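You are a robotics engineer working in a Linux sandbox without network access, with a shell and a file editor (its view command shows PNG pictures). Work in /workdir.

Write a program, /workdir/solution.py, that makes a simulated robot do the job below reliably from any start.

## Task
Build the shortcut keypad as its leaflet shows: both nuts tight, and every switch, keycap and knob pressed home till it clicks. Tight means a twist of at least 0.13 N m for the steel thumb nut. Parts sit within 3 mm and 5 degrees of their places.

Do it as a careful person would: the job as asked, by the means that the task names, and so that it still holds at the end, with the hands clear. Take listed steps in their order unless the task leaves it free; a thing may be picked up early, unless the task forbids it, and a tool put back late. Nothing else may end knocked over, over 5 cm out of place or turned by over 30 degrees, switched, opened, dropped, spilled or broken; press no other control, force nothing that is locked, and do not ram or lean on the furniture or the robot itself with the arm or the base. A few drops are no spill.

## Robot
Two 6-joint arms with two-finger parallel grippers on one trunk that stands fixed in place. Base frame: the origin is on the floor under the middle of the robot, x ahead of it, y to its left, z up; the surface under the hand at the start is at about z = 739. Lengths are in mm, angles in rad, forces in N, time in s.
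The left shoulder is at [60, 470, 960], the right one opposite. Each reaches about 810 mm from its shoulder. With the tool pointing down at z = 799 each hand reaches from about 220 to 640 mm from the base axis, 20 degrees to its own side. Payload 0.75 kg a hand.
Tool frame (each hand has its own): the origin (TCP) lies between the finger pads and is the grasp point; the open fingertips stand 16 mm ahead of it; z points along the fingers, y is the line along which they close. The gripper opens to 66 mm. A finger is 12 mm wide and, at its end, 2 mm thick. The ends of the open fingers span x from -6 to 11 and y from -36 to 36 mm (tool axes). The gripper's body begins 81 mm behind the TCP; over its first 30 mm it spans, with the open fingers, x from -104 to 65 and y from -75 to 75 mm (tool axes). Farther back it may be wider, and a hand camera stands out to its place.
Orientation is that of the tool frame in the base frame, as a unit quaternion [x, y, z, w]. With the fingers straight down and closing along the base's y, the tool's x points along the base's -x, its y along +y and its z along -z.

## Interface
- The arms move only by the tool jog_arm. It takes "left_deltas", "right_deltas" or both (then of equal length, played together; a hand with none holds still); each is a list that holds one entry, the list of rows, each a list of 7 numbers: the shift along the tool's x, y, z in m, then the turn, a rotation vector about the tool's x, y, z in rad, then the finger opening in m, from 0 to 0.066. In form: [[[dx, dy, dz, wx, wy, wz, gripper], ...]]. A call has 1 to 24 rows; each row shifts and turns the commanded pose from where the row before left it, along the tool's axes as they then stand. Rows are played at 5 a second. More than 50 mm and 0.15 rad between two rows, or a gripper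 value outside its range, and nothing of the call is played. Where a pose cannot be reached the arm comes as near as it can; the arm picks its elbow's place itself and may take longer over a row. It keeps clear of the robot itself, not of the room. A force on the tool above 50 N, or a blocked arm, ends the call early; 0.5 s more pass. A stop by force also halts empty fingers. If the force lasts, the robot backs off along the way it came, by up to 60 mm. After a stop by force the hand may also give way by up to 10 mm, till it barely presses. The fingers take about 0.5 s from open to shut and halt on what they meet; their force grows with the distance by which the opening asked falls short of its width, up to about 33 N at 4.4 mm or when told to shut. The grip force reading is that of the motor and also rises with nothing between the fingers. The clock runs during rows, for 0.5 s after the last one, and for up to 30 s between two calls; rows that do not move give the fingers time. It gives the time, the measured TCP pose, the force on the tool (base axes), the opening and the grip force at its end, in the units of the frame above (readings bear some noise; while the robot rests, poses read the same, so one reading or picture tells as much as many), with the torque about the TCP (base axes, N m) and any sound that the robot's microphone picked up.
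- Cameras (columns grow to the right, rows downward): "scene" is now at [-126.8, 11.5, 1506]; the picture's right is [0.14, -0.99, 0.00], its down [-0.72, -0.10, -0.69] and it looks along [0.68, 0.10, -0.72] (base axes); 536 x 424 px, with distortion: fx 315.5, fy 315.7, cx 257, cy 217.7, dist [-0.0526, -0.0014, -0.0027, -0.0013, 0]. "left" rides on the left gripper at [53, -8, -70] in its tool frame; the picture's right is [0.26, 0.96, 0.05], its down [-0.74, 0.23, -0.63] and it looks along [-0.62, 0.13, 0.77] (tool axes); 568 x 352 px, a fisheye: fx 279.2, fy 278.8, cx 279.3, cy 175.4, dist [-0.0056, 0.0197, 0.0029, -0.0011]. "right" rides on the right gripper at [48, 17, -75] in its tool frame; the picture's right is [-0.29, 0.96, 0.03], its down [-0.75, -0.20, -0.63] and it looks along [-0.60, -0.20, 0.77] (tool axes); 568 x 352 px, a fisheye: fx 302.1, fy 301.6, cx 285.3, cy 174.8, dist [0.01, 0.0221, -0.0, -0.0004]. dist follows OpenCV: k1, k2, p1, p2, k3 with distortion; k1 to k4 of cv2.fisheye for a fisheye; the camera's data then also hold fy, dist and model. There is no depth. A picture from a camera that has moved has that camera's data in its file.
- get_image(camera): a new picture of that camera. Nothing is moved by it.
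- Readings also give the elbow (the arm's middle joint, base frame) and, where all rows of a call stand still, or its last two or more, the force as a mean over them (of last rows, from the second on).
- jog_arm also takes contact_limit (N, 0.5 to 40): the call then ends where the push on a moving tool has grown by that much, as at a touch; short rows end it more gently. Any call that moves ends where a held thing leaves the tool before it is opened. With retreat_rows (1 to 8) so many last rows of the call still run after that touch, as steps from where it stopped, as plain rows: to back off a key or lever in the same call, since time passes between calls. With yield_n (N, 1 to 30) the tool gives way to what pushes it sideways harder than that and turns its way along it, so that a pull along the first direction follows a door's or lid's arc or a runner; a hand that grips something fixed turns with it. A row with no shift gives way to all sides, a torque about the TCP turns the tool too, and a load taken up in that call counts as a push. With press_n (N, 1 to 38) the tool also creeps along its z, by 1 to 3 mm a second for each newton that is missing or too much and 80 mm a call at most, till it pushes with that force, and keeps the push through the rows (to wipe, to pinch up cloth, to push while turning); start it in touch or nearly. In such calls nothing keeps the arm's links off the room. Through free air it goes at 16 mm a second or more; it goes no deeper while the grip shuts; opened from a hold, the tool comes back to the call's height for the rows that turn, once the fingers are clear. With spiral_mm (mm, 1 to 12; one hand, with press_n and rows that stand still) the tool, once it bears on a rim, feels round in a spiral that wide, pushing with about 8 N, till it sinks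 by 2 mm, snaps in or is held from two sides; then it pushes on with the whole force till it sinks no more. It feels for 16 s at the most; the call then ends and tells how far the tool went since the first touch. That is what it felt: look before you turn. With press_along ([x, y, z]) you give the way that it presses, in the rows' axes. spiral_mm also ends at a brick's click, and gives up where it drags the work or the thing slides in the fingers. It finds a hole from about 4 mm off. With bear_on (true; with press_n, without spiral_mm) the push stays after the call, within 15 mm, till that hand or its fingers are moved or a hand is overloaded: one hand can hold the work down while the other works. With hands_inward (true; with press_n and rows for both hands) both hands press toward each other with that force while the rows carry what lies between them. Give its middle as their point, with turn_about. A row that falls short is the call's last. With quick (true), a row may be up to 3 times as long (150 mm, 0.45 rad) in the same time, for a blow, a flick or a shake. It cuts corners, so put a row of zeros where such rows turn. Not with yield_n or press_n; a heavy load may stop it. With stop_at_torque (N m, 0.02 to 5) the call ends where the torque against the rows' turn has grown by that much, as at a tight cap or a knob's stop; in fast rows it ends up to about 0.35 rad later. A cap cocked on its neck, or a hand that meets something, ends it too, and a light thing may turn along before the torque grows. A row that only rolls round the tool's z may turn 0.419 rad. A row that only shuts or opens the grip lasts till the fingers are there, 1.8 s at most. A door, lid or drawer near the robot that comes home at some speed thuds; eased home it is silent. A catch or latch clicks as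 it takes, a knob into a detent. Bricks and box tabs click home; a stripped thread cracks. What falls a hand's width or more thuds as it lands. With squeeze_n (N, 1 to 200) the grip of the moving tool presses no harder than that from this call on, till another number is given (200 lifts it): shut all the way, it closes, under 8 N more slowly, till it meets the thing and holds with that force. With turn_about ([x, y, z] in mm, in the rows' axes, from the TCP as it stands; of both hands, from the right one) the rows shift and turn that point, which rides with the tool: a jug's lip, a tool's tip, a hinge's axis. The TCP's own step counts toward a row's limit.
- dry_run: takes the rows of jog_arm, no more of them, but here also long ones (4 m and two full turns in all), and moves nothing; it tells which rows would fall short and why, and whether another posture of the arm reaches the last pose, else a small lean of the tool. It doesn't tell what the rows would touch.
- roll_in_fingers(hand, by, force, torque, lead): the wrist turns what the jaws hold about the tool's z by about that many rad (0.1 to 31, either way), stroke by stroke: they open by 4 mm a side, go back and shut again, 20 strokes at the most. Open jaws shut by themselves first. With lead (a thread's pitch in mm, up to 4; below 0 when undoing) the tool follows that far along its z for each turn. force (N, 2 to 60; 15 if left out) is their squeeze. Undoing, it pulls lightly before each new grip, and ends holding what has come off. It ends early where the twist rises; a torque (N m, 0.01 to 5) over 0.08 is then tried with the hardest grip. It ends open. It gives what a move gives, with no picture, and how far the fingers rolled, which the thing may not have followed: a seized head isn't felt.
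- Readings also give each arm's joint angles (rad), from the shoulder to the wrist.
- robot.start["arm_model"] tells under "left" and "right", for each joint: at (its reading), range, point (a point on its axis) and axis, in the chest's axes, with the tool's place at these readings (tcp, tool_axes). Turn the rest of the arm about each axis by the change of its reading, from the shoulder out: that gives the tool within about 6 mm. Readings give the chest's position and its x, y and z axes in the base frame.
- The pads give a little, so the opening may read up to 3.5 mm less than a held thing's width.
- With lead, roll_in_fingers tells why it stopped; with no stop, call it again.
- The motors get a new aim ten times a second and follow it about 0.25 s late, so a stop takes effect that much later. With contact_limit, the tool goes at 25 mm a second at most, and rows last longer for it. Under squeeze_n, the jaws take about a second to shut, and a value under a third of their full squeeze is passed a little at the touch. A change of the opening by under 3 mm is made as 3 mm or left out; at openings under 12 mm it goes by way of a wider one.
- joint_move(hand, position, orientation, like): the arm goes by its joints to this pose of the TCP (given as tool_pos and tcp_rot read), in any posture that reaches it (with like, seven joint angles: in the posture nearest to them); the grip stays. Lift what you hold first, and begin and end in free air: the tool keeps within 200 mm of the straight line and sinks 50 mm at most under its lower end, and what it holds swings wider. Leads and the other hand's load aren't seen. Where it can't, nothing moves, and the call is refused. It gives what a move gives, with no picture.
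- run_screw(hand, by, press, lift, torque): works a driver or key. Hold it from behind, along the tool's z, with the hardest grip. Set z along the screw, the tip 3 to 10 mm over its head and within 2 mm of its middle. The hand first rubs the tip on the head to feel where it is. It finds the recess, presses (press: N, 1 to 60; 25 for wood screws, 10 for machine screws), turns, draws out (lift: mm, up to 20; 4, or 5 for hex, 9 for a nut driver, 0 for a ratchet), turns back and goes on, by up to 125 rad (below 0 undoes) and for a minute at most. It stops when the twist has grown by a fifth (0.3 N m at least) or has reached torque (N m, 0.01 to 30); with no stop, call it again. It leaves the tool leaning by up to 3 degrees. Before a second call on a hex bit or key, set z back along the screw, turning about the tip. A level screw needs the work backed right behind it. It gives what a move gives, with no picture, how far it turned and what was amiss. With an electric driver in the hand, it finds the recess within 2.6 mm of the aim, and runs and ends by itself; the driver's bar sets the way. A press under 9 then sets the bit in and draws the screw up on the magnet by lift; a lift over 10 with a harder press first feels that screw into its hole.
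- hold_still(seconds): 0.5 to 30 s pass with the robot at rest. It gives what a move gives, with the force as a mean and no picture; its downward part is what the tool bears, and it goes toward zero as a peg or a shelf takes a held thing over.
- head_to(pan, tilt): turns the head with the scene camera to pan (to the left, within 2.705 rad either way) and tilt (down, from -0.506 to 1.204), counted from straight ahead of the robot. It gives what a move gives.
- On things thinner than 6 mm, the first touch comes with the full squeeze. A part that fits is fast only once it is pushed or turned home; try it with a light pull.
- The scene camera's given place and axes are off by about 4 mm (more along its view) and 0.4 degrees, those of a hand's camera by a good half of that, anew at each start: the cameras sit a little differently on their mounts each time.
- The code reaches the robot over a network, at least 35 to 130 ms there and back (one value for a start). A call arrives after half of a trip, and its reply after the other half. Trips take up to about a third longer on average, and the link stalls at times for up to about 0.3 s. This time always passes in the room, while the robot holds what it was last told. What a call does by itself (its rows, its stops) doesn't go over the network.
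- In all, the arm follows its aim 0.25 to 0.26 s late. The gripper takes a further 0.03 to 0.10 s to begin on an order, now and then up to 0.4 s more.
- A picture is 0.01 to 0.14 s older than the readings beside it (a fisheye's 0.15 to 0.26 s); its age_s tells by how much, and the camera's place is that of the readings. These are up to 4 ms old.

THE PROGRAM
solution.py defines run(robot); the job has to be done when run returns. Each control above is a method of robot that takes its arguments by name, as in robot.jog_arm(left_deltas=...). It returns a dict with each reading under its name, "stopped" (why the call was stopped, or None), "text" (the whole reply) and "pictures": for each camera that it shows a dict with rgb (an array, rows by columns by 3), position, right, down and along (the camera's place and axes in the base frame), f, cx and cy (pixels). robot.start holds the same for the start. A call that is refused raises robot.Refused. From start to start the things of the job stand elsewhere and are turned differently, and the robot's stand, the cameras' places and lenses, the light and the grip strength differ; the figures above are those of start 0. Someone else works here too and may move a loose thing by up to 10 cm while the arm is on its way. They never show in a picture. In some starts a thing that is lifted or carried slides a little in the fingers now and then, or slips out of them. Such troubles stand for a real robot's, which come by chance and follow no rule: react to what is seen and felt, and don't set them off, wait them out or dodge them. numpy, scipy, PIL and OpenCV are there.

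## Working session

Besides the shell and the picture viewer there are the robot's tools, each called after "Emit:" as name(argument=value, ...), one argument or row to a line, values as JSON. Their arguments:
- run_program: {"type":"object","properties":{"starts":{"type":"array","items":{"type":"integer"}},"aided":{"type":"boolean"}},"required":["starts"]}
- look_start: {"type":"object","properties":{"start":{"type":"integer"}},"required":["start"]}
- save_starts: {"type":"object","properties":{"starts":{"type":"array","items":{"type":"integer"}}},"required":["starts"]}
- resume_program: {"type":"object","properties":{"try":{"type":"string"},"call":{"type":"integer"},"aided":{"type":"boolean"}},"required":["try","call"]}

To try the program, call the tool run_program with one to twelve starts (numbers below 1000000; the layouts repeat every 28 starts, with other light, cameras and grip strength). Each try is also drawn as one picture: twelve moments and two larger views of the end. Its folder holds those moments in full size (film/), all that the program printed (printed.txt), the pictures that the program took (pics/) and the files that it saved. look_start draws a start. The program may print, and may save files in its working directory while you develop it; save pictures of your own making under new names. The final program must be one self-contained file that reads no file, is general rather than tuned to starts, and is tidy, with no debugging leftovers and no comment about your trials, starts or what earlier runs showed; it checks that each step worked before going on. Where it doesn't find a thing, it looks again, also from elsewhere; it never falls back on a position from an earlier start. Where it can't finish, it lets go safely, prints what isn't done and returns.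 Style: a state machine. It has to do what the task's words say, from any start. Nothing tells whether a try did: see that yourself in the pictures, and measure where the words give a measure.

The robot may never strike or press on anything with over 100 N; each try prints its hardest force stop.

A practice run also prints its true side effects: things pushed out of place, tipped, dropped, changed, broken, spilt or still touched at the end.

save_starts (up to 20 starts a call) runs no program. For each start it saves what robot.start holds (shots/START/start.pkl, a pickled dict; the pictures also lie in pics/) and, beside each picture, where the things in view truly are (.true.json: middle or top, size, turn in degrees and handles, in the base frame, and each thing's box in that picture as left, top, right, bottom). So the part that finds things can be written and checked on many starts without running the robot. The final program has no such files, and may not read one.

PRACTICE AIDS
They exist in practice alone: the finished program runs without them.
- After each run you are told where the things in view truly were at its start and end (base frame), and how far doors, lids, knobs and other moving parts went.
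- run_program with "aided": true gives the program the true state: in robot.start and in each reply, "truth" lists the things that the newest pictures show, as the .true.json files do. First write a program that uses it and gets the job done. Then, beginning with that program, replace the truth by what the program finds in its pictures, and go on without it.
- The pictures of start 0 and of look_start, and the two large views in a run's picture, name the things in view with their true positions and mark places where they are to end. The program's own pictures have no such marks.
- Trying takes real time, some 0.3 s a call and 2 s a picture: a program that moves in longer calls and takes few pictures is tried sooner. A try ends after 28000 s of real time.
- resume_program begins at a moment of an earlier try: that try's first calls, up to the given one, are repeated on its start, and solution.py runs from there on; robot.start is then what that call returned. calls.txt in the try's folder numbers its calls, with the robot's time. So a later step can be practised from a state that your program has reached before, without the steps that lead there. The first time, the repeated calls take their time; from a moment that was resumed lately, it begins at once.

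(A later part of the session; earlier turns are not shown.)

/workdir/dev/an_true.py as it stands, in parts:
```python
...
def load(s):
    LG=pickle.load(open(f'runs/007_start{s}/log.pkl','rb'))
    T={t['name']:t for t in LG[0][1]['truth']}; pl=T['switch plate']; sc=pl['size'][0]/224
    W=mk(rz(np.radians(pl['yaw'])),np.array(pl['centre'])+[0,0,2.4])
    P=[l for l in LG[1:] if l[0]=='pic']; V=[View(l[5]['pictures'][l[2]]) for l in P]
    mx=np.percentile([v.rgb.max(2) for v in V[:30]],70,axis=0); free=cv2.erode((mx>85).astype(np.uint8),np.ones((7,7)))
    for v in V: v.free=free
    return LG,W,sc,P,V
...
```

View /workdir/tmp/a.png

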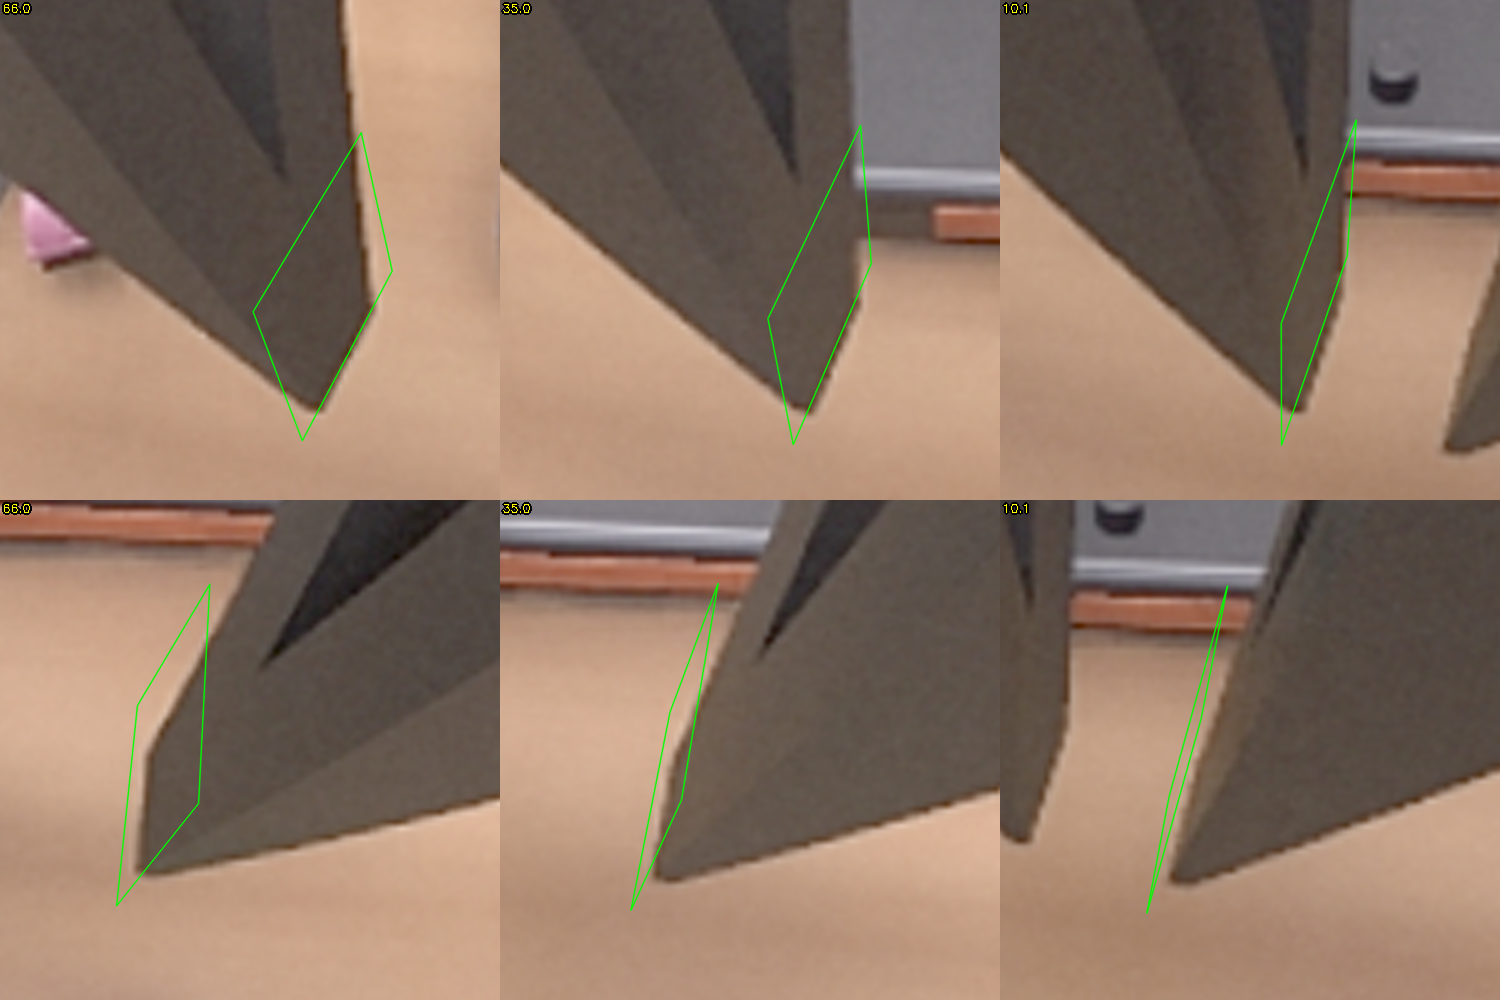

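```bash
cd /workdir && ls && cat src/a_geometry.py && cat src/b_arm.py
```

```text
dev
pics
runs
shots
solution.py
src
start0
tmp
"""Builds the shortcut keypad from its leaflet with two soft arms and their cameras.

Lengths are in mm, angles in rad, poses are 4 x 4 matrices in the base frame.
"""
import itertools

import cv2
import numpy as np
from scipy.optimize import linear_sum_assignment
from scipy.spatial.transform import Rotation

# ---------------------------------------------------------------- geometry

UP = np.array([0.0, 0.0, 1.0])
TOOL_DOWN = np.diag([-1.0, 1.0, -1.0])


def rot(vector):
    return cv2.Rodrigues(np.asarray(vector, float))[0]


def rot_z(angle):
    return rot([0.0, 0.0, angle])


def rotvec(matrix):
    axis = 0.5 * np.array([matrix[2, 1] - matrix[1, 2], matrix[0, 2] - matrix[2, 0], matrix[1, 0] - matrix[0, 1]])
    sine, cosine = norm(axis), 0.5 * (np.trace(matrix[:3, :3]) - 1)
    if cosine < -0.99:
        return Rotation.from_matrix(matrix[:3, :3]).as_rotvec()
    return axis * (np.arctan2(sine, cosine) / sine if sine > 1e-12 else 1.0)


def pose(rotation=None, position=(0, 0, 0)):
    result = np.eye(4)
    if rotation is not None:
        result[:3, :3] = rotation
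    result[:3, 3] = position
    return result


def small_pose(six):
    return pose(rot(six[3:]), six[:3])


def pose_vector(frame):
    return np.r_[frame[:3, 3], rotvec(frame)]


def inverse(frame):
    return pose(frame[:3, :3].T, -frame[:3, :3].T @ frame[:3, 3])


def apply(frame, points):
    return np.asarray(points, float) @ frame[:3, :3].T + frame[:3, 3]


def shifted(frame, shift):
    return pose(frame[:3, :3], frame[:3, 3] + shift)


def raised(frame, height):
    return shifted(frame, UP * height)


def turned_about(frame, point, vector):
    turn = rot(vector)
    return pose(turn, point - turn @ point) @ frame


def blend(first, second, share):
    turn = rotvec(first[:3, :3].T @ second[:3, :3])
    return pose(first[:3, :3] @ rot(turn * share), first[:3, 3] + share * (second[:3, 3] - first[:3, 3]))


def norm(vectors):
    return np.linalg.norm(vectors, axis=-1)


def unit(vectors):
    return vectors / np.maximum(norm(vectors), 1e-12)[..., None]


def wrap(angle, period=2 * np.pi):
    return (angle + period / 2) % period - period / 2


def heading(vector):
    return np.arctan2(vector[1], vector[0])


def yaw_of(frame):
    return heading(frame[:3, 0])


def tilt_of(frame):
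    return np.arccos(np.clip(frame[2, 2], -1, 1))


def level(position, yaw):
    return pose(rot_z(yaw), position)


def derivative(function, steps):
    """The value of a function of a change, at no change, and its Jacobian there."""
    value = function(np.zeros(len(steps)))
    return value, np.stack([(function(step) - value) / step.sum() for step in np.diag(steps)], -1)


# ---------------------------------------------------------------- arms

JOINTS = [0, 1, 3, 4, 5, 6]
WRIST = 200.0          # from the wrist's centre to the TCP
FINGERTIP = 16.0       # from the TCP to the fingertips
WIDE = 66.0
FULL_GRIP = 200


class Trouble(Exception):
    """A step did not work out; the state machine decides how to go on."""


class Chain:
    """The kinematics of one arm."""

    def __init__(self, model, chest):
        self.zero = np.array(model["at"])[JOINTS]
        self.limits = np.array(model["range"])[JOINTS]
        self.points = np.array(model["point"])[JOINTS] + chest
        self.axes = unit(np.array(model["axis"])[JOINTS])
        self.tool = pose(Rotation.from_matrix(np.array(model["tool_axes"]).T).as_matrix(), model["tcp"] + chest)
        self.shoulder = self.points[1]

    def forward(self, joints):
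        """The tool's pose and its Jacobian."""
        turn, shift = np.eye(3), np.zeros(3)
        axes, points = np.empty((6, 3)), np.empty((6, 3))
        for i in range(6):
            axes[i], points[i] = turn @ self.axes[i], turn @ self.points[i] + shift
            turn = turn @ rot(self.axes[i] * (joints[i] - self.zero[i]))
            shift = points[i] - turn @ self.points[i]
        tool = pose(turn, shift) @ self.tool
        return tool, np.vstack([np.cross(axes, tool[:3, 3] - points).T, axes.T])

    def solve(self, target, joints):
        """The joint angles for a pose, starting from the given ones."""
        weights = np.array([1, 1, 1, WRIST, WRIST, WRIST])
        for _ in range(60):
            tool, jacobian = self.forward(joints)
            error = weights * np.r_[target[:3, 3] - tool[:3, 3], rotvec(target[:3, :3] @ tool[:3, :3].T)]
            if np.abs(error).max() < 0.01:
                break
            jacobian = jacobian * weights[:, None]
            step = np.linalg.solve(jacobian.T @ jacobian + 4 * np.eye(6), jacobian.T @ error)
            joints = joints + step * min(1.0, 0.4 / np.abs(step).max())
        return joints


class Arm:
    """One arm, steered by its true pose. Its joints stick, so the command has to lead them by their slack."""

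    SLACK = np.array([3.0, 17.0, 5.0, 3.0, 3.5, 2.0]) * 1e-3
    DROOP = np.array([0.0, -6.0, -1.0, 0.0, 0.0, 0.0]) * 1e-3

    def __init__(self, robot, side, calibration):
        self.robot, self.side, self.calibration = robot, side, calibration
        self.sign = 1 if side == "left" else -1
        self.chain = Chain(robot.start["arm_model"][side], np.round(robot.start["chest position"]))
        self.note(robot.start)
        self.command = self.read_pose
        self.aim = self.joints
        self.opening = self.gap

    def note(self, reply):
        side = self.side
        self.reply = reply
        self.read_pose = pose(Rotation.from_quat(reply[side + "_tcp_rot"]).as_matrix(), reply[side + "_tool_pos"])
        self.joints = self.chain.solve(self.read_pose, np.array(reply[side + "_joint angles"])[JOINTS])
        self.gap = reply[side + "_finger_gap"]
        self.force = np.array(reply[side + "_contact_force"])

    @property
    def tool(self):
        return self.chain.forward(self.joints + self.calibration.joint_error(self, self.joints))[0]

    def joints_for(self, tool, near):
        true = self.chain.solve(tool, near + self.calibration.joint_error(self, near))
        return true - self.calibration.joint_error(self, true)

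    def play(self, aims, opening=None, **options):
        """Sends the joints' aims as rows; gives the reason of a stop."""
        openings = np.broadcast_to(self.opening if opening is None else opening, len(aims))
        for first in range(0, len(aims), 24):
            rows = []
            for aim, width in zip(aims[first:first + 24], openings[first:]):
                step = pose_vector(inverse(self.command) @ self.chain.forward(aim)[0])
                step = np.r_[step[:3].round(1), step[3:].round(4)] * (not np.array_equal(aim, self.aim))
                self.command, self.aim, self.opening = self.command @ small_pose(step), aim, float(width)
                rows.append([*(step[:3] / 1000).tolist(), *step[3:].tolist(), self.opening / 1000])
            self.note(self.robot.jog_arm(**{self.side + "_deltas": [rows]}, **options))
            if self.reply["stopped"]:
                self.command, self.aim = self.read_pose, self.joints
                return self.reply["stopped"]
        return None

    def leading(self, path):
        """The aims under which the joints follow a path."""
        aims, last, lead = [], self.joints, np.clip(self.aim - self.joints - self.DROOP, -self.SLACK, self.SLACK)
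        for joints in path:
            lead = np.clip(lead + (joints - last) * self.SLACK / 1e-3, -self.SLACK, self.SLACK)
            aims.append(joints + self.DROOP + lead)
            last = joints
        return aims

    def line(self, targets, step=35.0, turn=0.11):
        """The joint path along straight lines through the poses."""
        path, joints, start = [], self.joints, self.tool
        for target in targets:
            change = pose_vector(inverse(start) @ target)
            count = int(max(norm(change[:3]) / step, norm(change[3:]) / turn)) + 1
            for i in range(count):
                joints = self.joints_for(blend(start, target, (i + 1) / count), joints)
                path.append(joints)
            start = target
        return path

    def move(self, *targets, step=30.0, opening=None, rest=0, **options):
        aims = self.leading(self.line(targets, step))
        return self.play(aims + aims[-1:] * rest, opening, **options)

    def grip(self, opening, rows=1, **options):
        self.play([self.aim] * rows, opening, **options)
        return self.gap
```

```bash
cd /workdir && for f in dev/rec.py dev/ex6.py dev/lib.py dev/vis0.py dev/util.py dev/mont.py; do echo "#### $f"; cat $f; done; ls dev runs shots/0 shots/0/pics
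```

```text
#### dev/rec.py
# ---- dev recorder
import pickle, os, time, sys
np.set_printoptions(precision=2,suppress=True,linewidth=220)
class Rec:
    def __init__(s,robot):
        s.r=robot; s.start=robot.start; s.Refused=robot.Refused; s.n=0; s.f=open('rec.pkl','wb'); s.put('start',{},robot.start); s.truth=robot.start.get('truth'); s.t=0
    def put(s,name,kw,r):
        if isinstance(r,dict):
            r=dict(r); r['pictures']={k:{**{a:b for a,b in c.items() if a!='rgb'},'png':cv2.imencode('.png',c['rgb'],[cv2.IMWRITE_PNG_COMPRESSION,1])[1]} for k,c in r.get('pictures',{}).items()}
        pickle.dump((name,kw,r),s.f); s.f.flush()
    def __getattr__(s,name):
        if name.startswith('__'): raise AttributeError(name)
        def f(**kw):
            s.n+=1
            try: r=getattr(s.r,name)(**kw)
            except s.Refused as e:
                s.put(name,kw,'refused: %s'%e); raise
            s.put(name,kw,r); s.t=r.get('t',s.t)
            if r.get('truth'): s.truth=r['truth']
            return r
        return f
def extra(r):
    keep=[l for l in r['text'].split('\n') if not l.startswith(('t:','left_','right_','chest','head pan','left joints','right joints'))]
    return ' | '.join(keep)
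#### dev/ex6.py
class Cal:
    def joint_error(s,arm,q): return np.array([14.5, -15.9, 27.5, -13.2, -49.5, -36.4])*1e-3*(arm.side=='left')
def run(robot):
    robot=Rec(robot); out=open('out.txt','w')
    L=Arm(robot,'left',Cal()); R=Arm(robot,'right',Cal())
    def say(tag): print(robot.n,tag,'t',robot.t,L.tool[:3,3],'lag',((L.aim-L.joints)*1000).round(0),'F',L.force,L.reply['left_torque'],L.gap,extra(L.reply),file=out,flush=True)
    R.move(pose(TOOL_DOWN,[300,-400,1000]))
    L.move(pose(TOOL_DOWN,[480,165,800]),rest=1); say('hover')
    for g in (66,0):
        L.grip(g,2); say('g'); robot.get_image(camera='left')
    P=pose(TOOL_DOWN,[480,165,755])
    L.move(raised(P,8),step=10); say('above')
    L.move(raised(P,-5),step=3); say('touch'); robot.get_image(camera='left')
    a0=L.aim
    for d in ([0,20,8,0,0,0],[0,45,18,0,0,0]):
        L.play([a0+np.array(d)*1e-3]*3); say(str(d))
    robot.get_image(camera='left')
    L.play([(L.aim+a0)/2,a0]); say('back')
    for lim in (3,8):
        L.move(raised(P,20),step=10); say('up')
        L.move(raised(P,12),step=10); say('above')
        L.move(raised(P,-25),step=2,contact_limit=lim); say('climit%d'%lim)
    L.move(raised(P,20),step=10); say('up')
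    L.move(raised(P,3),step=10); say('above')
    L.play([L.aim]*10,press_n=15); say('press15')
    L.play([L.aim]*3); say('after')
    L.play([L.aim]*10,press_n=15,bear_on=True); say('press15 bear')
    L.play([L.aim]*3); say('after')
    L.move(raised(P,20),step=10); say('up')
    L.move(raised(P,60),step=10,opening=30); say('up')
    r=robot.joint_move(hand='left',position=L.read_pose[:3,3].tolist(),orientation=Rotation.from_matrix(L.read_pose[:3,:3]).as_quat().tolist()); L.command=L.read_pose; L.aim=L.joints; L.note(r); say('jm')
    B=level([575,106,739],np.radians(-76)); stud=apply(B,np.array([-100,12,30])*0.958)
    S=pose(TOOL_DOWN,stud+[0,0,16-10])
    L.move(raised(S,30)); say('over stud'); L.move(S,step=5); say('stud %s'%S[:3,3]); robot.get_image(camera='left')
    L.grip(0); say('grip'); robot.get_image(camera='left')
    for d in ([0,0,8],[0,0,15],[-20,0,15],[-45,0,15],[-60,20,15],[-70,40,15],[-70,40,0]):
        L.move(shifted(S,d),step=4,rest=2); say(str(d)); r=robot.get_image(camera='left'); print(r['truth'][0],file=out)
    L.grip(30); L.move(raised(L.tool,60))
#### dev/lib.py
import pickle,glob,sys,os,json
sys.path.insert(0,'/workdir/dev')
from plot import plot,grid
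import numpy as np, cv2
np.set_printoptions(precision=2,suppress=True,linewidth=220)
def rundir(name):
    return sorted(glob.glob(f'/workdir/runs/{name}'))[-1]
def load_rec(name,decode=True):
    out=[]
    with open(rundir(name)+'/rec.pkl','rb') as f:
        while True:
            try: e=pickle.load(f)
            except EOFError: break
            if decode and isinstance(e[2],dict):
                for c in e[2].get('pictures',{}).values(): c['rgb']=cv2.imdecode(c.pop('png'),1)
            out.append(e)
    return out
def save(name,rgb): cv2.imwrite('/workdir/tmp/'+name,np.ascontiguousarray(np.clip(rgb,0,255).astype(np.uint8)[...,::-1]))
def shot(s): return pickle.load(open(f'/workdir/shots/{s}/start.pkl','rb'))
def zoom(rgb,c,r,k,lines=(),text='',dots=()):
    rx,ry=(r,r) if np.isscalar(r) else r
    M=np.array([[k,0,k*(rx-c[0])],[0,k,k*(ry-c[1])]],float)
    im=cv2.warpAffine(np.clip(rgb,0,255).astype(np.uint8),M,(int(2*rx*k),int(2*ry*k)),flags=cv2.INTER_CUBIC)
    for pts,col in lines:
        cv2.polylines(im,[((np.asarray(pts)*k+M[:,2])*16).astype(np.int32)],False,col,1,cv2.LINE_AA,4)
    for pts,col in dots:
        for p in np.asarray(pts).reshape(-1,2)*k+M[:,2]:
            if abs(p).max()<1e4: cv2.circle(im,(int(p[0]*16),int(p[1]*16)),14,col,-1,cv2.LINE_AA,4)
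    im=im[::-1,::-1].copy()
    for i,t in enumerate(text.split('\n')):
        cv2.putText(im,t,(2,12+13*i),0,0.4,(0,0,0),3); cv2.putText(im,t,(2,12+13*i),0,0.4,(255,255,0),1)
    return im
#### dev/vis0.py
def rv2R(v): return cv2.Rodrigues(np.asarray(v,float))[0]
def R2rv(R): return Rot.from_matrix(R).as_rotvec()
def mk(R=None,p=(0,0,0)):
    T=np.eye(4); T[:3,:3]=np.eye(3) if R is None else R; T[:3,3]=p; return T
def inv(T): return mk(T[:3,:3].T,-T[:3,:3].T@T[:3,3])
def ap(T,P): return np.asarray(P,float)@T[:3,:3].T+T[:3,3]
class View:
    def __init__(s,c):
        s.rgb=c['rgb'] if 'rgb' in c else cv2.imdecode(c['png'],1)
        s.c=c; s.T=mk(Rot.from_matrix(np.stack([c['right'],c['down'],c['along']],1)).as_matrix(),c['position'])
        s.img=cv2.GaussianBlur(s.rgb.astype(np.float32),(0,0),0.7)
        s.free=np.ones(s.rgb.shape[:2],np.uint8)
    def px(s,P):
        c=s.c;k=c['dist'];x,y,z=P[...,0],P[...,1],P[...,2]
        r=np.hypot(x,y)+1e-12; th=np.arctan2(r,z); t2=th*th
        td=th*(1+t2*(k[0]+t2*(k[1]+t2*(k[2]+t2*k[3]))))/r
        return np.stack([c['f']*x*td+c['cx'],c['fy']*y*td+c['cy']],-1)
    def sample(s,uv,img=None,interp=cv2.INTER_LINEAR):
        uv=uv.astype(np.float32); return cv2.remap(s.img if img is None else img,uv[...,0],uv[...,1],interp)
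def rect(cx,cy,a,b,z,step,inset=1.0,nx=None,ny=None):
    P=[];N=[]
    nx=nx or max(2,int(2*a/step)); ny=ny or max(2,int(2*b/step))
    for sg in (-1,1):
        for t in np.linspace(-a+inset,a-inset,nx): P.append([cx+t,cy+sg*b,z]); N.append([0,sg,0])
        for t in np.linspace(-b+inset,b-inset,ny): P.append([cx+sg*a,cy+t,z]); N.append([sg,0,0])
    return np.array(P,float),np.array(N,float)
def circ(cx,cy,r,z,n):
    a=np.arange(n)*2*np.pi/n; N=np.stack([np.cos(a),np.sin(a),0*a],1); return N*r+[cx,cy,z],N
def plate_model(g):
    hw,pitch,ky,kh,ex,ey,eh,sx,sy,sr=g
    parts=[rect(0,0,112,hw,0,4,nx=56,ny=14)]
    neg=lambda m:(m[0],-m[1])
    parts+=[neg(rect((i-3)*pitch,ky,kh,kh,0,2.5,2,5,5)) for i in range(7)]
    for sg in (-1,1): parts+=[neg(rect(sg*ex,ey,eh,eh,0,2.5,2,5,5)),neg(circ(sg*sx,sy,sr,0,10))]
    return np.vstack([p[0] for p in parts]),np.vstack([p[1] for p in parts])
def coarse(v,T,P,N,rad=22,angs=np.arange(-6,6.1,1.5),scales=(0.96,1,1.04)):
    a,b=np.abs(P[:,0]).max()*1.05+4,np.abs(P[:,1]).max()+16
    a=int(a);b=int(b)
    x,y=np.meshgrid(np.arange(-a-rad,a+rad+1.),np.arange(-b-rad,b+rad+1.))
    uv=v.px(ap(T,np.stack([x,y,0*x],-1))); im=v.sample(uv); ok=cv2.erode(v.sample(uv,v.free),np.ones((5,5)))
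    gx=np.linalg.norm(cv2.Sobel(im,-1,1,0),axis=2)/8; gy=np.linalg.norm(cv2.Sobel(im,-1,0,1),axis=2)/8
    F=(gx**2-gy**2)/(gx**2+gy**2+8**2)*ok; F=cv2.GaussianBlur(F.astype(np.float32),(0,0),1.0)
    best=(-1e9,)
    for an in angs:
      for sc in scales:
        Q=P@rz(np.radians(an)).T*sc; tp=np.zeros((2*b+1,2*a+1),np.float32)
        np.add.at(tp,(np.round(Q[:,1]+b).astype(int),np.round(Q[:,0]+a).astype(int)),N[:,0]**2-N[:,1]**2)
        _,m,_,loc=cv2.minMaxLoc(cv2.matchTemplate(F,tp,cv2.TM_CCORR))
        if m>best[0]: best=(m,an,sc,loc)
    T=T@mk(rz(np.radians(best[1])),[best[3][0]-rad,best[3][1]-rad,0]); T[:3,3]/=best[2]
    return T
def match(v,T,P,N,S):
    C=ap(T,P); uv=v.px(C); t=v.px(ap(T,P+0.2*np.cross([0,0,1],N)))-uv; t/=np.linalg.norm(t,axis=1)[:,None]
    n=np.stack([t[:,1],-t[:,0]],1); n*=np.sign(((v.px(ap(T,P+0.2*N))-uv)*n).sum(1))[:,None]
    o=np.arange(-S-1,S+1.01,0.5); U=uv[:,None]+o[None,:,None]*n[:,None]
    pr=sum(v.sample(U+k*t[:,None]) for k in (-1,0,1))/3; ok=v.sample(U,v.free,cv2.INTER_NEAREST).min(1)>0
    g=np.linalg.norm(pr[:,2:]-pr[:,:-2],axis=2); o=o[1:-1]
    pk=(g[:,1:-1]>=g[:,:-2])&(g[:,1:-1]>g[:,2:]); sc=np.where(pk,np.sqrt(g[:,1:-1])*np.exp(-0.5*(o[1:-1]/S)**2),0)
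    i=sc.argmax(1)+1; r=np.arange(len(P)); a,b,c=g[r,i-1],g[r,i],g[r,i+1]
    d=o[i]+0.25*(a-c)/np.minimum(a-2*b+c,-1e-6)*(sc.max(1)>0)
    w=ok*(sc.max(1)>0)*b**2/(b**2+8**2)*(b>3)
    return uv+d[:,None]*n,n,w,ok
def refine(v,T,P,N,sched=(6,4,3,2,2)):
    for S in sched:
        e,n,w,ok=match(v,T,P,N,S)
        for _ in range(3):
            f=lambda T:((v.px(ap(T,P))-e)*n).sum(1)
            r=f(T); h=np.array([.01]*3+[1e-4]*3)
            J=np.stack([(f(T@mk(rv2R(d[3:]),d[:3]))-r)/d.sum() for d in np.diag(h)],1)
            W=w/(1+(r/(S*0.22))**2)**2
            d=-np.linalg.solve((J.T*W)@J+np.diag([1e-3]*3+[30]*3),(J.T*W)@r); T=T@mk(rv2R(d[3:]),d[:3])
    return T,(e,n,W,r,ok)
#### dev/util.py
import cv2, numpy as np, pickle, json
def proj(cam, P):
    P=np.asarray(P,float); d=P-np.asarray(cam['position'])
    x=d@np.asarray(cam['right']); y=d@np.asarray(cam['down']); z=d@np.asarray(cam['along'])
    k=cam['dist']
    if cam['model']=='fisheye':
        r=np.hypot(x,y)+1e-12; th=np.arctan2(r,z); t2=th*th
        td=th*(1+t2*(k[0]+t2*(k[1]+t2*(k[2]+t2*k[3]))))
        a=x/r*td; b=y/r*td
    else:
        x=x/z;y=y/z;r2=x*x+y*y
        s=1+r2*(k[0]+r2*(k[1]+r2*k[4]))
        a=x*s+2*k[2]*x*y+k[3]*(r2+2*x*x); b=y*s+k[2]*(r2+2*y*y)+2*k[3]*x*y
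    return np.stack([cam['f']*a+cam['cx'],cam['fy']*b+cam['cy']],-1)
def ortho(cam,z,x0,x1,y0,y1,res):
    xs=np.arange(x1,x0,-res); ys=np.arange(y1,y0,-res)
    X,Y=np.meshgrid(xs,ys,indexing='ij')
    uv=proj(cam,np.stack([X,Y,np.full_like(X,z,dtype=float)],-1)).astype(np.float32)
    return cv2.remap(cam['rgb'],uv[...,0],uv[...,1],cv2.INTER_CUBIC)
def start(s): return pickle.load(open(f'/workdir/shots/{s}/start.pkl','rb'))
def truth(s):
    names={}
    for c in ['scene','left','right']:
        d=json.load(open(f'/workdir/shots/{s}/pics/000_{c}.true.json'))
        for x in d['things']: names[(x['name'],tuple(x['centre']))]=x
    return list(names.values())
#### dev/mont.py
import sys,cv2,numpy as np
# usage: mont.py out cols scale files...
out,cols,sc=sys.argv[1],int(sys.argv[2]),float(sys.argv[3])
ims=[]
for f in sys.argv[4:]:
    im=cv2.imread(f)
    if 'left' in f or 'right' in f: im=im[::-1,::-1].copy()
    im=cv2.resize(im,None,fx=sc,fy=sc,interpolation=cv2.INTER_CUBIC if sc>1 else cv2.INTER_AREA)
    if ims and im.shape!=ims[0].shape: im=cv2.resize(im,ims[0].shape[1::-1])
    cv2.putText(im,f.split('/')[-1][:-4],(5,18),0,0.55,(0,255,255),1)
    ims.append(im)
while len(ims)%cols: ims.append(ims[0]*0)
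cv2.imwrite(out,np.vstack([np.hstack(ims[i:i+cols]) for i in range(0,len(ims),cols)]))
dev:
an_true.py
ex1.py
ex2.py
ex3.py
ex4.py
ex5.py
ex6.py
ex_base.py
kin.py
lib.py
mont.py
plot.py
rec.py
util.py
vis0.py

runs:
002_start0
004_start0
005_start0
005_start1
005_start2
005_start3
006_start0
007_start0
007_start1
007_start5
008_start0
009_start0
010_start0
011_start0
012_start0

shots/0:
pics
start.pkl

shots/0/pics:
000_left.json
000_left.png
000_left.true.json
000_right.json
000_right.png
000_right.true.json
000_scene.json
000_scene.png
000_scene.true.json
```

View /workdir/start0/pics/000_scene.png

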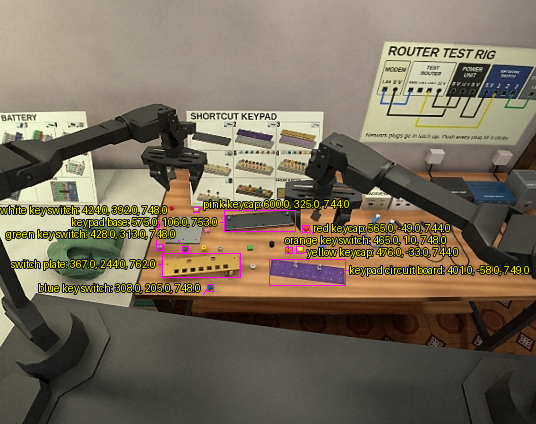

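```bash
cd /workdir && ls runs/006_start0 runs/006_start0/pics runs/012_start0 runs/012_start0/pics; cat runs/012_start0/out.txt | cut -c1-260; cat shots/0/pics/000_scene.true.json | python3 -c "
import json,sys
d=json.load(sys.stdin)
for k in d:
    if k!='things': print(k,d[k])
for t in d['things']: print(t)"
```

```text
runs/006_start0:
calls.txt
film
film.png
log.pkl
pics
printed.txt
solution.py

runs/006_start0/pics:
000_left.json
000_left.png
000_right.json
000_right.png
000_scene.json
000_scene.png
007_left.json
007_left.png
012_left.json
012_left.png
017_left.json
017_left.png
023_left.json
023_left.png
028_left.json
028_left.png
033_left.json
033_left.png
037_left.json
037_left.png
042_left.json
042_left.png
047_left.json
047_left.png
051_left.json
051_left.png
056_left.json
056_left.png
061_left.json
061_left.png
065_left.json
065_left.png
070_left.json
070_left.png
075_left.json
075_left.png
080_left.json
080_left.png
084_left.json
084_left.png
089_left.json
089_left.png

runs/012_start0:
calls.txt
film
film.png
out.txt
pics
printed.txt
rec.pkl
solution.py

runs/012_start0/pics:
000_left.json
000_left.png
000_right.json
000_right.png
000_scene.json
000_scene.png
005_left.json
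005_left.png
007_left.json
007_left.png
011_left.json
011_left.png
014_left.json
014_left.png
037_left.json
037_left.png
039_left.json
039_left.png
042_left.json
042_left.png
044_left.json
044_left.png
046_left.json
046_left.png
049_left.json
049_left.png
051_left.json
051_left.png
053_left.json
053_left.png
056_left.json
056_left.png
2 hover t 5.3 [479.39 166.07 801.81] lag [ 3. 16. -8.  7. -9.  2.] F [-8.6  7.   1.9] [0.16, 0.14, -0.05] 66.0 
3 g t 6.3 [479.49 166.07 801.61] lag [ 3. 15. -8.  7. -9.  2.] F [-9.8  7.1  1.6] [0.13, 0.17, -0.03] 66.0 
5 g t 7.7 [479.67 164.67 801.84] lag [ 2. 16. -8.  3. -4.  1.] F [-11.2   7.5   1.6] [-0.04, -0.22, -0.02] 0.0 
7 above t 9.2 [480.34 165.18 766.46] lag [-0. 21. -3.  4. -1.  2.] F [ 1.8 -1.7  3.8] [0.15, 0.17, 0.02] 0.0 
8 touch t 10.9 [480.79 165.13 755.69] lag [  2.  20.  -2.   3. -18.   4.] F [-13.2  10.8  11. ] [0.12, 0.26, 0.05] 0.0 
10 [0, 20, 8, 0, 0, 0] t 12.1 [480.99 165.23 755.59] lag [  3.  39.   7.   3. -18.   5.] F [-3.   2.5 22.9] [0.21, 0.36, 0.02] 0.0 
11 [0, 45, 18, 0, 0, 0] t 13.3 [481.08 165.43 755.71] lag [  3.  66.  15.   4. -15.   4.] F [-0.4  2.5 34.3] [0.19, 0.61, -0.01] 0.0 
13 back t 14.3 [480.98 165.24 755.61] lag [  3.  21.  -5.   3. -13.   5.] F [-3.2  2.6 19.8] [0.24, 0.43, -0.09] 0.0 
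14 up t 15.2 [479.01 167.   769.2 ] lag [  4. -36.   2.   5.  -0.   2.] F [ 1.9 -1.5 -5.3] [-0.17, -0.13, 0.01] 0.0 
15 above t 16.0 [480.98 165.46 768.3 ] lag [ 4. 10.  8.  6. -9.  2.] F [-2.2  1.4  2.8] [0.17, 0.2, -0.04] 0.0 
16 climit3 t 18.1 [480.19 165.92 755.68] lag [0. 0. 0. 0. 0. 0.] F [ 4.2 -2.9  0.6] [-0.04, -0.14, -0.05] 0.0 stopped in row 8 (left hand): the force on the tool changed by as much as was asked; the commanded pose now lies on the row's line, as far along as th
17 up t 19.0 [476.03 167.8  770.87] lag [  1. -32.   5.  -1. -15.  -0.] F [ 1.1 -1.4 -6. ] [-0.06, -0.22, -0.04] 0.0 
18 above t 19.8 [477.49 165.33 769.47] lag [  1.  13.  10.  -4. -26.  -1.] F [-8.2  6.2  2.9] [0.08, 0.19, 0.01] 0.0 
19 climit8 t 22.9 [476.48 166.21 755.6 ] lag [0. 0. 0. 0. 0. 0.] F [-2.9  2.   4.7] [-0.1, -0.19, -0.01] 0.0 stopped in row 13 (left hand): the force on the tool changed by as much as was asked; the commanded pose now lies on the row's line, as far along as th
20 up t 23.8 [478.4  167.03 771.17] lag [ -2. -31.  -5.   2.  -3.  -2.] F [-1.4  1.5 -5.9] [-0.08, -0.16, 0.04] 0.0 
21 above t 24.9 [480.37 164.76 762.34] lag [  1.  17.   8.   3. -15.  -3.] F [-1.4  1.6  2.3] [0.17, 0.16, -0.05] 0.0 
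22 press15 t 27.4 [480.87 165.02 755.72] lag [ 2.  6.  6.  6.  2. -4.] F [-5.   5.  19.7] [-0.08, 0.07, 0.01] 0.0 
23 after t 28.6 [480.87 165.02 755.72] lag [ 2.  6.  6.  6.  2. -4.] F [-4.8  5.  19.6] [-0.04, 0.09, -0.05] 0.0 
24 press15 bear t 31.2 [480.87 165.02 755.72] lag [ 2.  6.  6.  6.  2. -4.] F [-5.4  3.7 18.2] [0.1, 0.14, -0.06] 0.0 
25 after t 32.3 [480.87 165.02 755.72] lag [ 2.  6.  6.  6.  2. -4.] F [-4.7  4.2 18.4] [0.01, 0.21, -0.07] 0.0 
26 up t 33.3 [478.6  166.39 760.67] lag [  2. -51.   4.   5.  18.  -4.] F [ 8.8 -6.5 -5.4] [-0.01, -0.03, 0.0] 0.0 
27 up t 35.0 [478.22 166.39 799.44] lag [  1. -50. -12.   4.  23.  -2.] F [-0.6  1.7 -4.8] [-0.09, -0.16, -0.02] 30.0 
28 jm t 35.9 [477.13 167.11 797.11] lag [ 0. -4. -0. -0. -3.  0.] F [ 1.2 -0.1  2.5] [0.02, 0.05, 0.02] 30.0 
29 over stud t 37.5 [557.69 205.38 791.3 ] lag [ -2.  -2. -24.   4.   7.  -6.] F [-2.2  0.5  0.8] [0.14, 0.15, -0.02] 30.0 
30 stud [562.98 201.74 773.74] t 38.9 [560.19 203.31 769.59] lag [  0.   5.  -8.   0. -10.   1.] F [-5.6  3.2  7.7] [0.03, 0.12, -0.09] 29.5 
32 grip t 39.9 [561.38 201.18 769.45] lag [-1.  3. -4. -2. -4.  6.] F [-3.8  1.   8.4] [0.08, 0.1, 0.01] 0.0 
34 [0, 0, 8] t 41.7 [557.81 204.53 769.4 ] lag [ -3. -43. -10.  -2.  -1.   2.] F [ 0.8 -0.7 -3.3] [-0.19, -0.12, 0.01] 0.0 
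{'name': 'keypad base', 'centre': [579.0, 105.0, 753.0], 'size': [226.0, 65.0, 29.0], 'yaw': -77.0, 'tilt': 0, 'foot_top_z': [739.0, 768.0]}
36 [0, 0, 15] t 44.0 [556.14 205.36 769.61] lag [ -4. -55.  -9.   4.  -2.  -3.] F [-2.7  1.5 -5.3] [-0.01, -0.22, -0.04] 0.0 
{'name': 'keypad base', 'centre': [578.0, 105.0, 753.0], 'size': [226.0, 65.0, 29.0], 'yaw': -77.0, 'tilt': 0, 'foot_top_z': [739.0, 768.0]}
38 [-20, 0, 15] t 46.2 [538.39 204.87 773.2 ] lag [  4. -53.   8.   3. -10.   1.] F [15.6 -9.1 -4. ] [0.13, 0.13, -0.05] 0.0 
{'name': 'keypad base', 'centre': [576.0, 106.0, 753.0], 'size': [226.0, 65.0, 29.0], 'yaw': -75.0, 'tilt': 0, 'foot_top_z': [739.0, 768.0]}
40 [-45, 0, 15] t 48.6 [513.62 203.62 773.64] lag [  1. -56.  13.   3. -12.  -2.] F [14.9 -7.7 -5.2] [0.1, 0.15, 0.0] 0.0 
{'name': 'keypad base', 'centre': [574.0, 106.0, 753.0], 'size': [226.0, 65.0, 29.0], 'yaw': -74.0, 'tilt': 0, 'foot_top_z': [739.0, 768.0]}
42 [-60, 20, 15] t 51.0 [498.99 225.23 775.19] lag [ -1. -50.   5.   4.  -7.   1.] F [12.9 -7.  -3.9] [0.13, 0.15, 0.0] 0.0 
{'name': 'keypad base', 'centre': [574.0, 106.0, 753.0], 'size': [226.0, 65.0, 29.0], 'yaw': -74.0, 'tilt': 0, 'foot_top_z': [739.0, 768.0]}
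44 [-70, 40, 15] t 53.3 [488.79 244.9  775.14] lag [ -1. -50.   3.   1.  -3.   1.] F [11.8 -6.1 -4.9] [0.09, 0.06, 0.02] 0.0 
{'name': 'keypad base', 'centre': [574.0, 106.0, 753.0], 'size': [226.0, 65.0, 29.0], 'yaw': -74.0, 'tilt': 0, 'foot_top_z': [739.0, 768.0]}
46 [-70, 40, 0] t 54.7 [488.67 244.36 768.34] lag [  4.  -9.   2.  -3. -16.   3.] F [-7.9  3.9  3.4] [0.09, 0.22, 0.02] 0.0 
{'name': 'keypad base', 'centre': [574.0, 106.0, 753.0], 'size': [226.0, 65.0, 29.0], 'yaw': -74.0, 'tilt': 0, 'foot_top_z': [739.0, 768.0]}
time_s 0.0
{'name': 'keypad base', 'centre': [575.0, 106.0, 753.0], 'size': [226.0, 65.0, 29.0], 'yaw': -76.0, 'tilt': 0, 'foot_top_z': [739.0, 768.0], 'box': [224, 210, 295, 231]}
{'name': 'keypad circuit board', 'centre': [401.0, -58.0, 749.0], 'size': [215.0, 56.0, 20.0], 'yaw': -91.0, 'tilt': 0, 'foot_top_z': [739.0, 759.0], 'box': [269, 259, 345, 285]}
{'name': 'switch plate', 'centre': [367.0, 244.0, 762.0], 'size': [215.0, 56.0, 5.0], 'yaw': -75.0, 'tilt': 0, 'foot_top_z': [759.0, 764.0], 'box': [162, 253, 240, 277]}
{'name': 'steel thumb nut', 'centre': [446.0, 207.0, 744.0], 'size': [15.0, 15.0, 10.0], 'yaw': 48.0, 'tilt': 0, 'foot_top_z': [739.0, 748.0]}
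{'name': 'steel thumb nut', 'centre': [393.0, 99.0, 744.0], 'size': [15.0, 15.0, 10.0], 'yaw': -71.0, 'tilt': 0, 'foot_top_z': [739.0, 748.0]}
{'name': 'pink key switch', 'centre': [510.0, 263.0, 748.0], 'size': [15.0, 15.0, 17.0], 'yaw': -145.0, 'tilt': 0, 'foot_top_z': [739.0, 756.0]}
{'name': 'orange key switch', 'centre': [465.0, 1.0, 748.0], 'size': [15.0, 15.0, 17.0], 'yaw': -21.0, 'tilt': 0, 'foot_top_z': [739.0, 756.0], 'box': [285, 247, 292, 253]}
{'name': 'yellow key switch', 'centre': [437.0, 255.0, 748.0], 'size': [15.0, 15.0, 17.0], 'yaw': 15.0, 'tilt': 0, 'foot_top_z': [739.0, 756.0]}
{'name': 'red key switch', 'centre': [591.0, 410.0, 748.0], 'size': [15.0, 15.0, 17.0], 'yaw': 41.0, 'tilt': 0, 'foot_top_z': [739.0, 756.0]}
{'name': 'green key switch', 'centre': [428.0, 313.0, 748.0], 'size': [15.0, 15.0, 17.0], 'yaw': -95.0, 'tilt': 0, 'foot_top_z': [739.0, 756.0], 'box': [182, 246, 188, 252]}
{'name': 'blue key switch', 'centre': [308.0, 205.0, 748.0], 'size': [15.0, 15.0, 17.0], 'yaw': -52.0, 'tilt': 0, 'foot_top_z': [739.0, 756.0], 'box': [207, 284, 213, 291]}
{'name': 'white key switch', 'centre': [424.0, 392.0, 748.0], 'size': [15.0, 15.0, 17.0], 'yaw': 22.0, 'tilt': 0, 'foot_top_z': [739.0, 756.0], 'box': [156, 244, 162, 250]}
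{'name': 'pink keycap', 'centre': [600.0, 325.0, 744.0], 'size': [17.0, 17.0, 9.0], 'yaw': 82.0, 'tilt': 0, 'foot_top_z': [739.0, 748.0], 'box': [193, 207, 199, 212]}
{'name': 'orange keycap', 'centre': [612.0, -80.0, 744.0], 'size': [17.0, 17.0, 9.0], 'yaw': 96.0, 'tilt': 0, 'foot_top_z': [739.0, 748.0]}
{'name': 'yellow keycap', 'centre': [476.0, -33.0, 744.0], 'size': [17.0, 17.0, 9.0], 'yaw': 4.0, 'tilt': 0, 'foot_top_z': [739.0, 748.0], 'box': [296, 246, 303, 253]}
{'name': 'red keycap', 'centre': [565.0, -49.0, 744.0], 'size': [17.0, 17.0, 9.0], 'yaw': -130.0, 'tilt': 0, 'foot_top_z': [739.0, 748.0], 'box': [302, 225, 309, 232]}
```

```bash
cd /workdir && python3 dev/mont.py tmp/m.png 2 1.4 runs/012_start0/pics/037_left.png runs/012_start0/pics/039_left.png runs/012_start0/pics/044_left.png runs/012_start0/pics/049_left.png; python3 dev/mont.py tmp/m2.png 3 1.0 runs/006_start0/pics/0{07,12,17,23,28,33,37,42,47,51,56,61}_left.png
```

```text
(no output)
```

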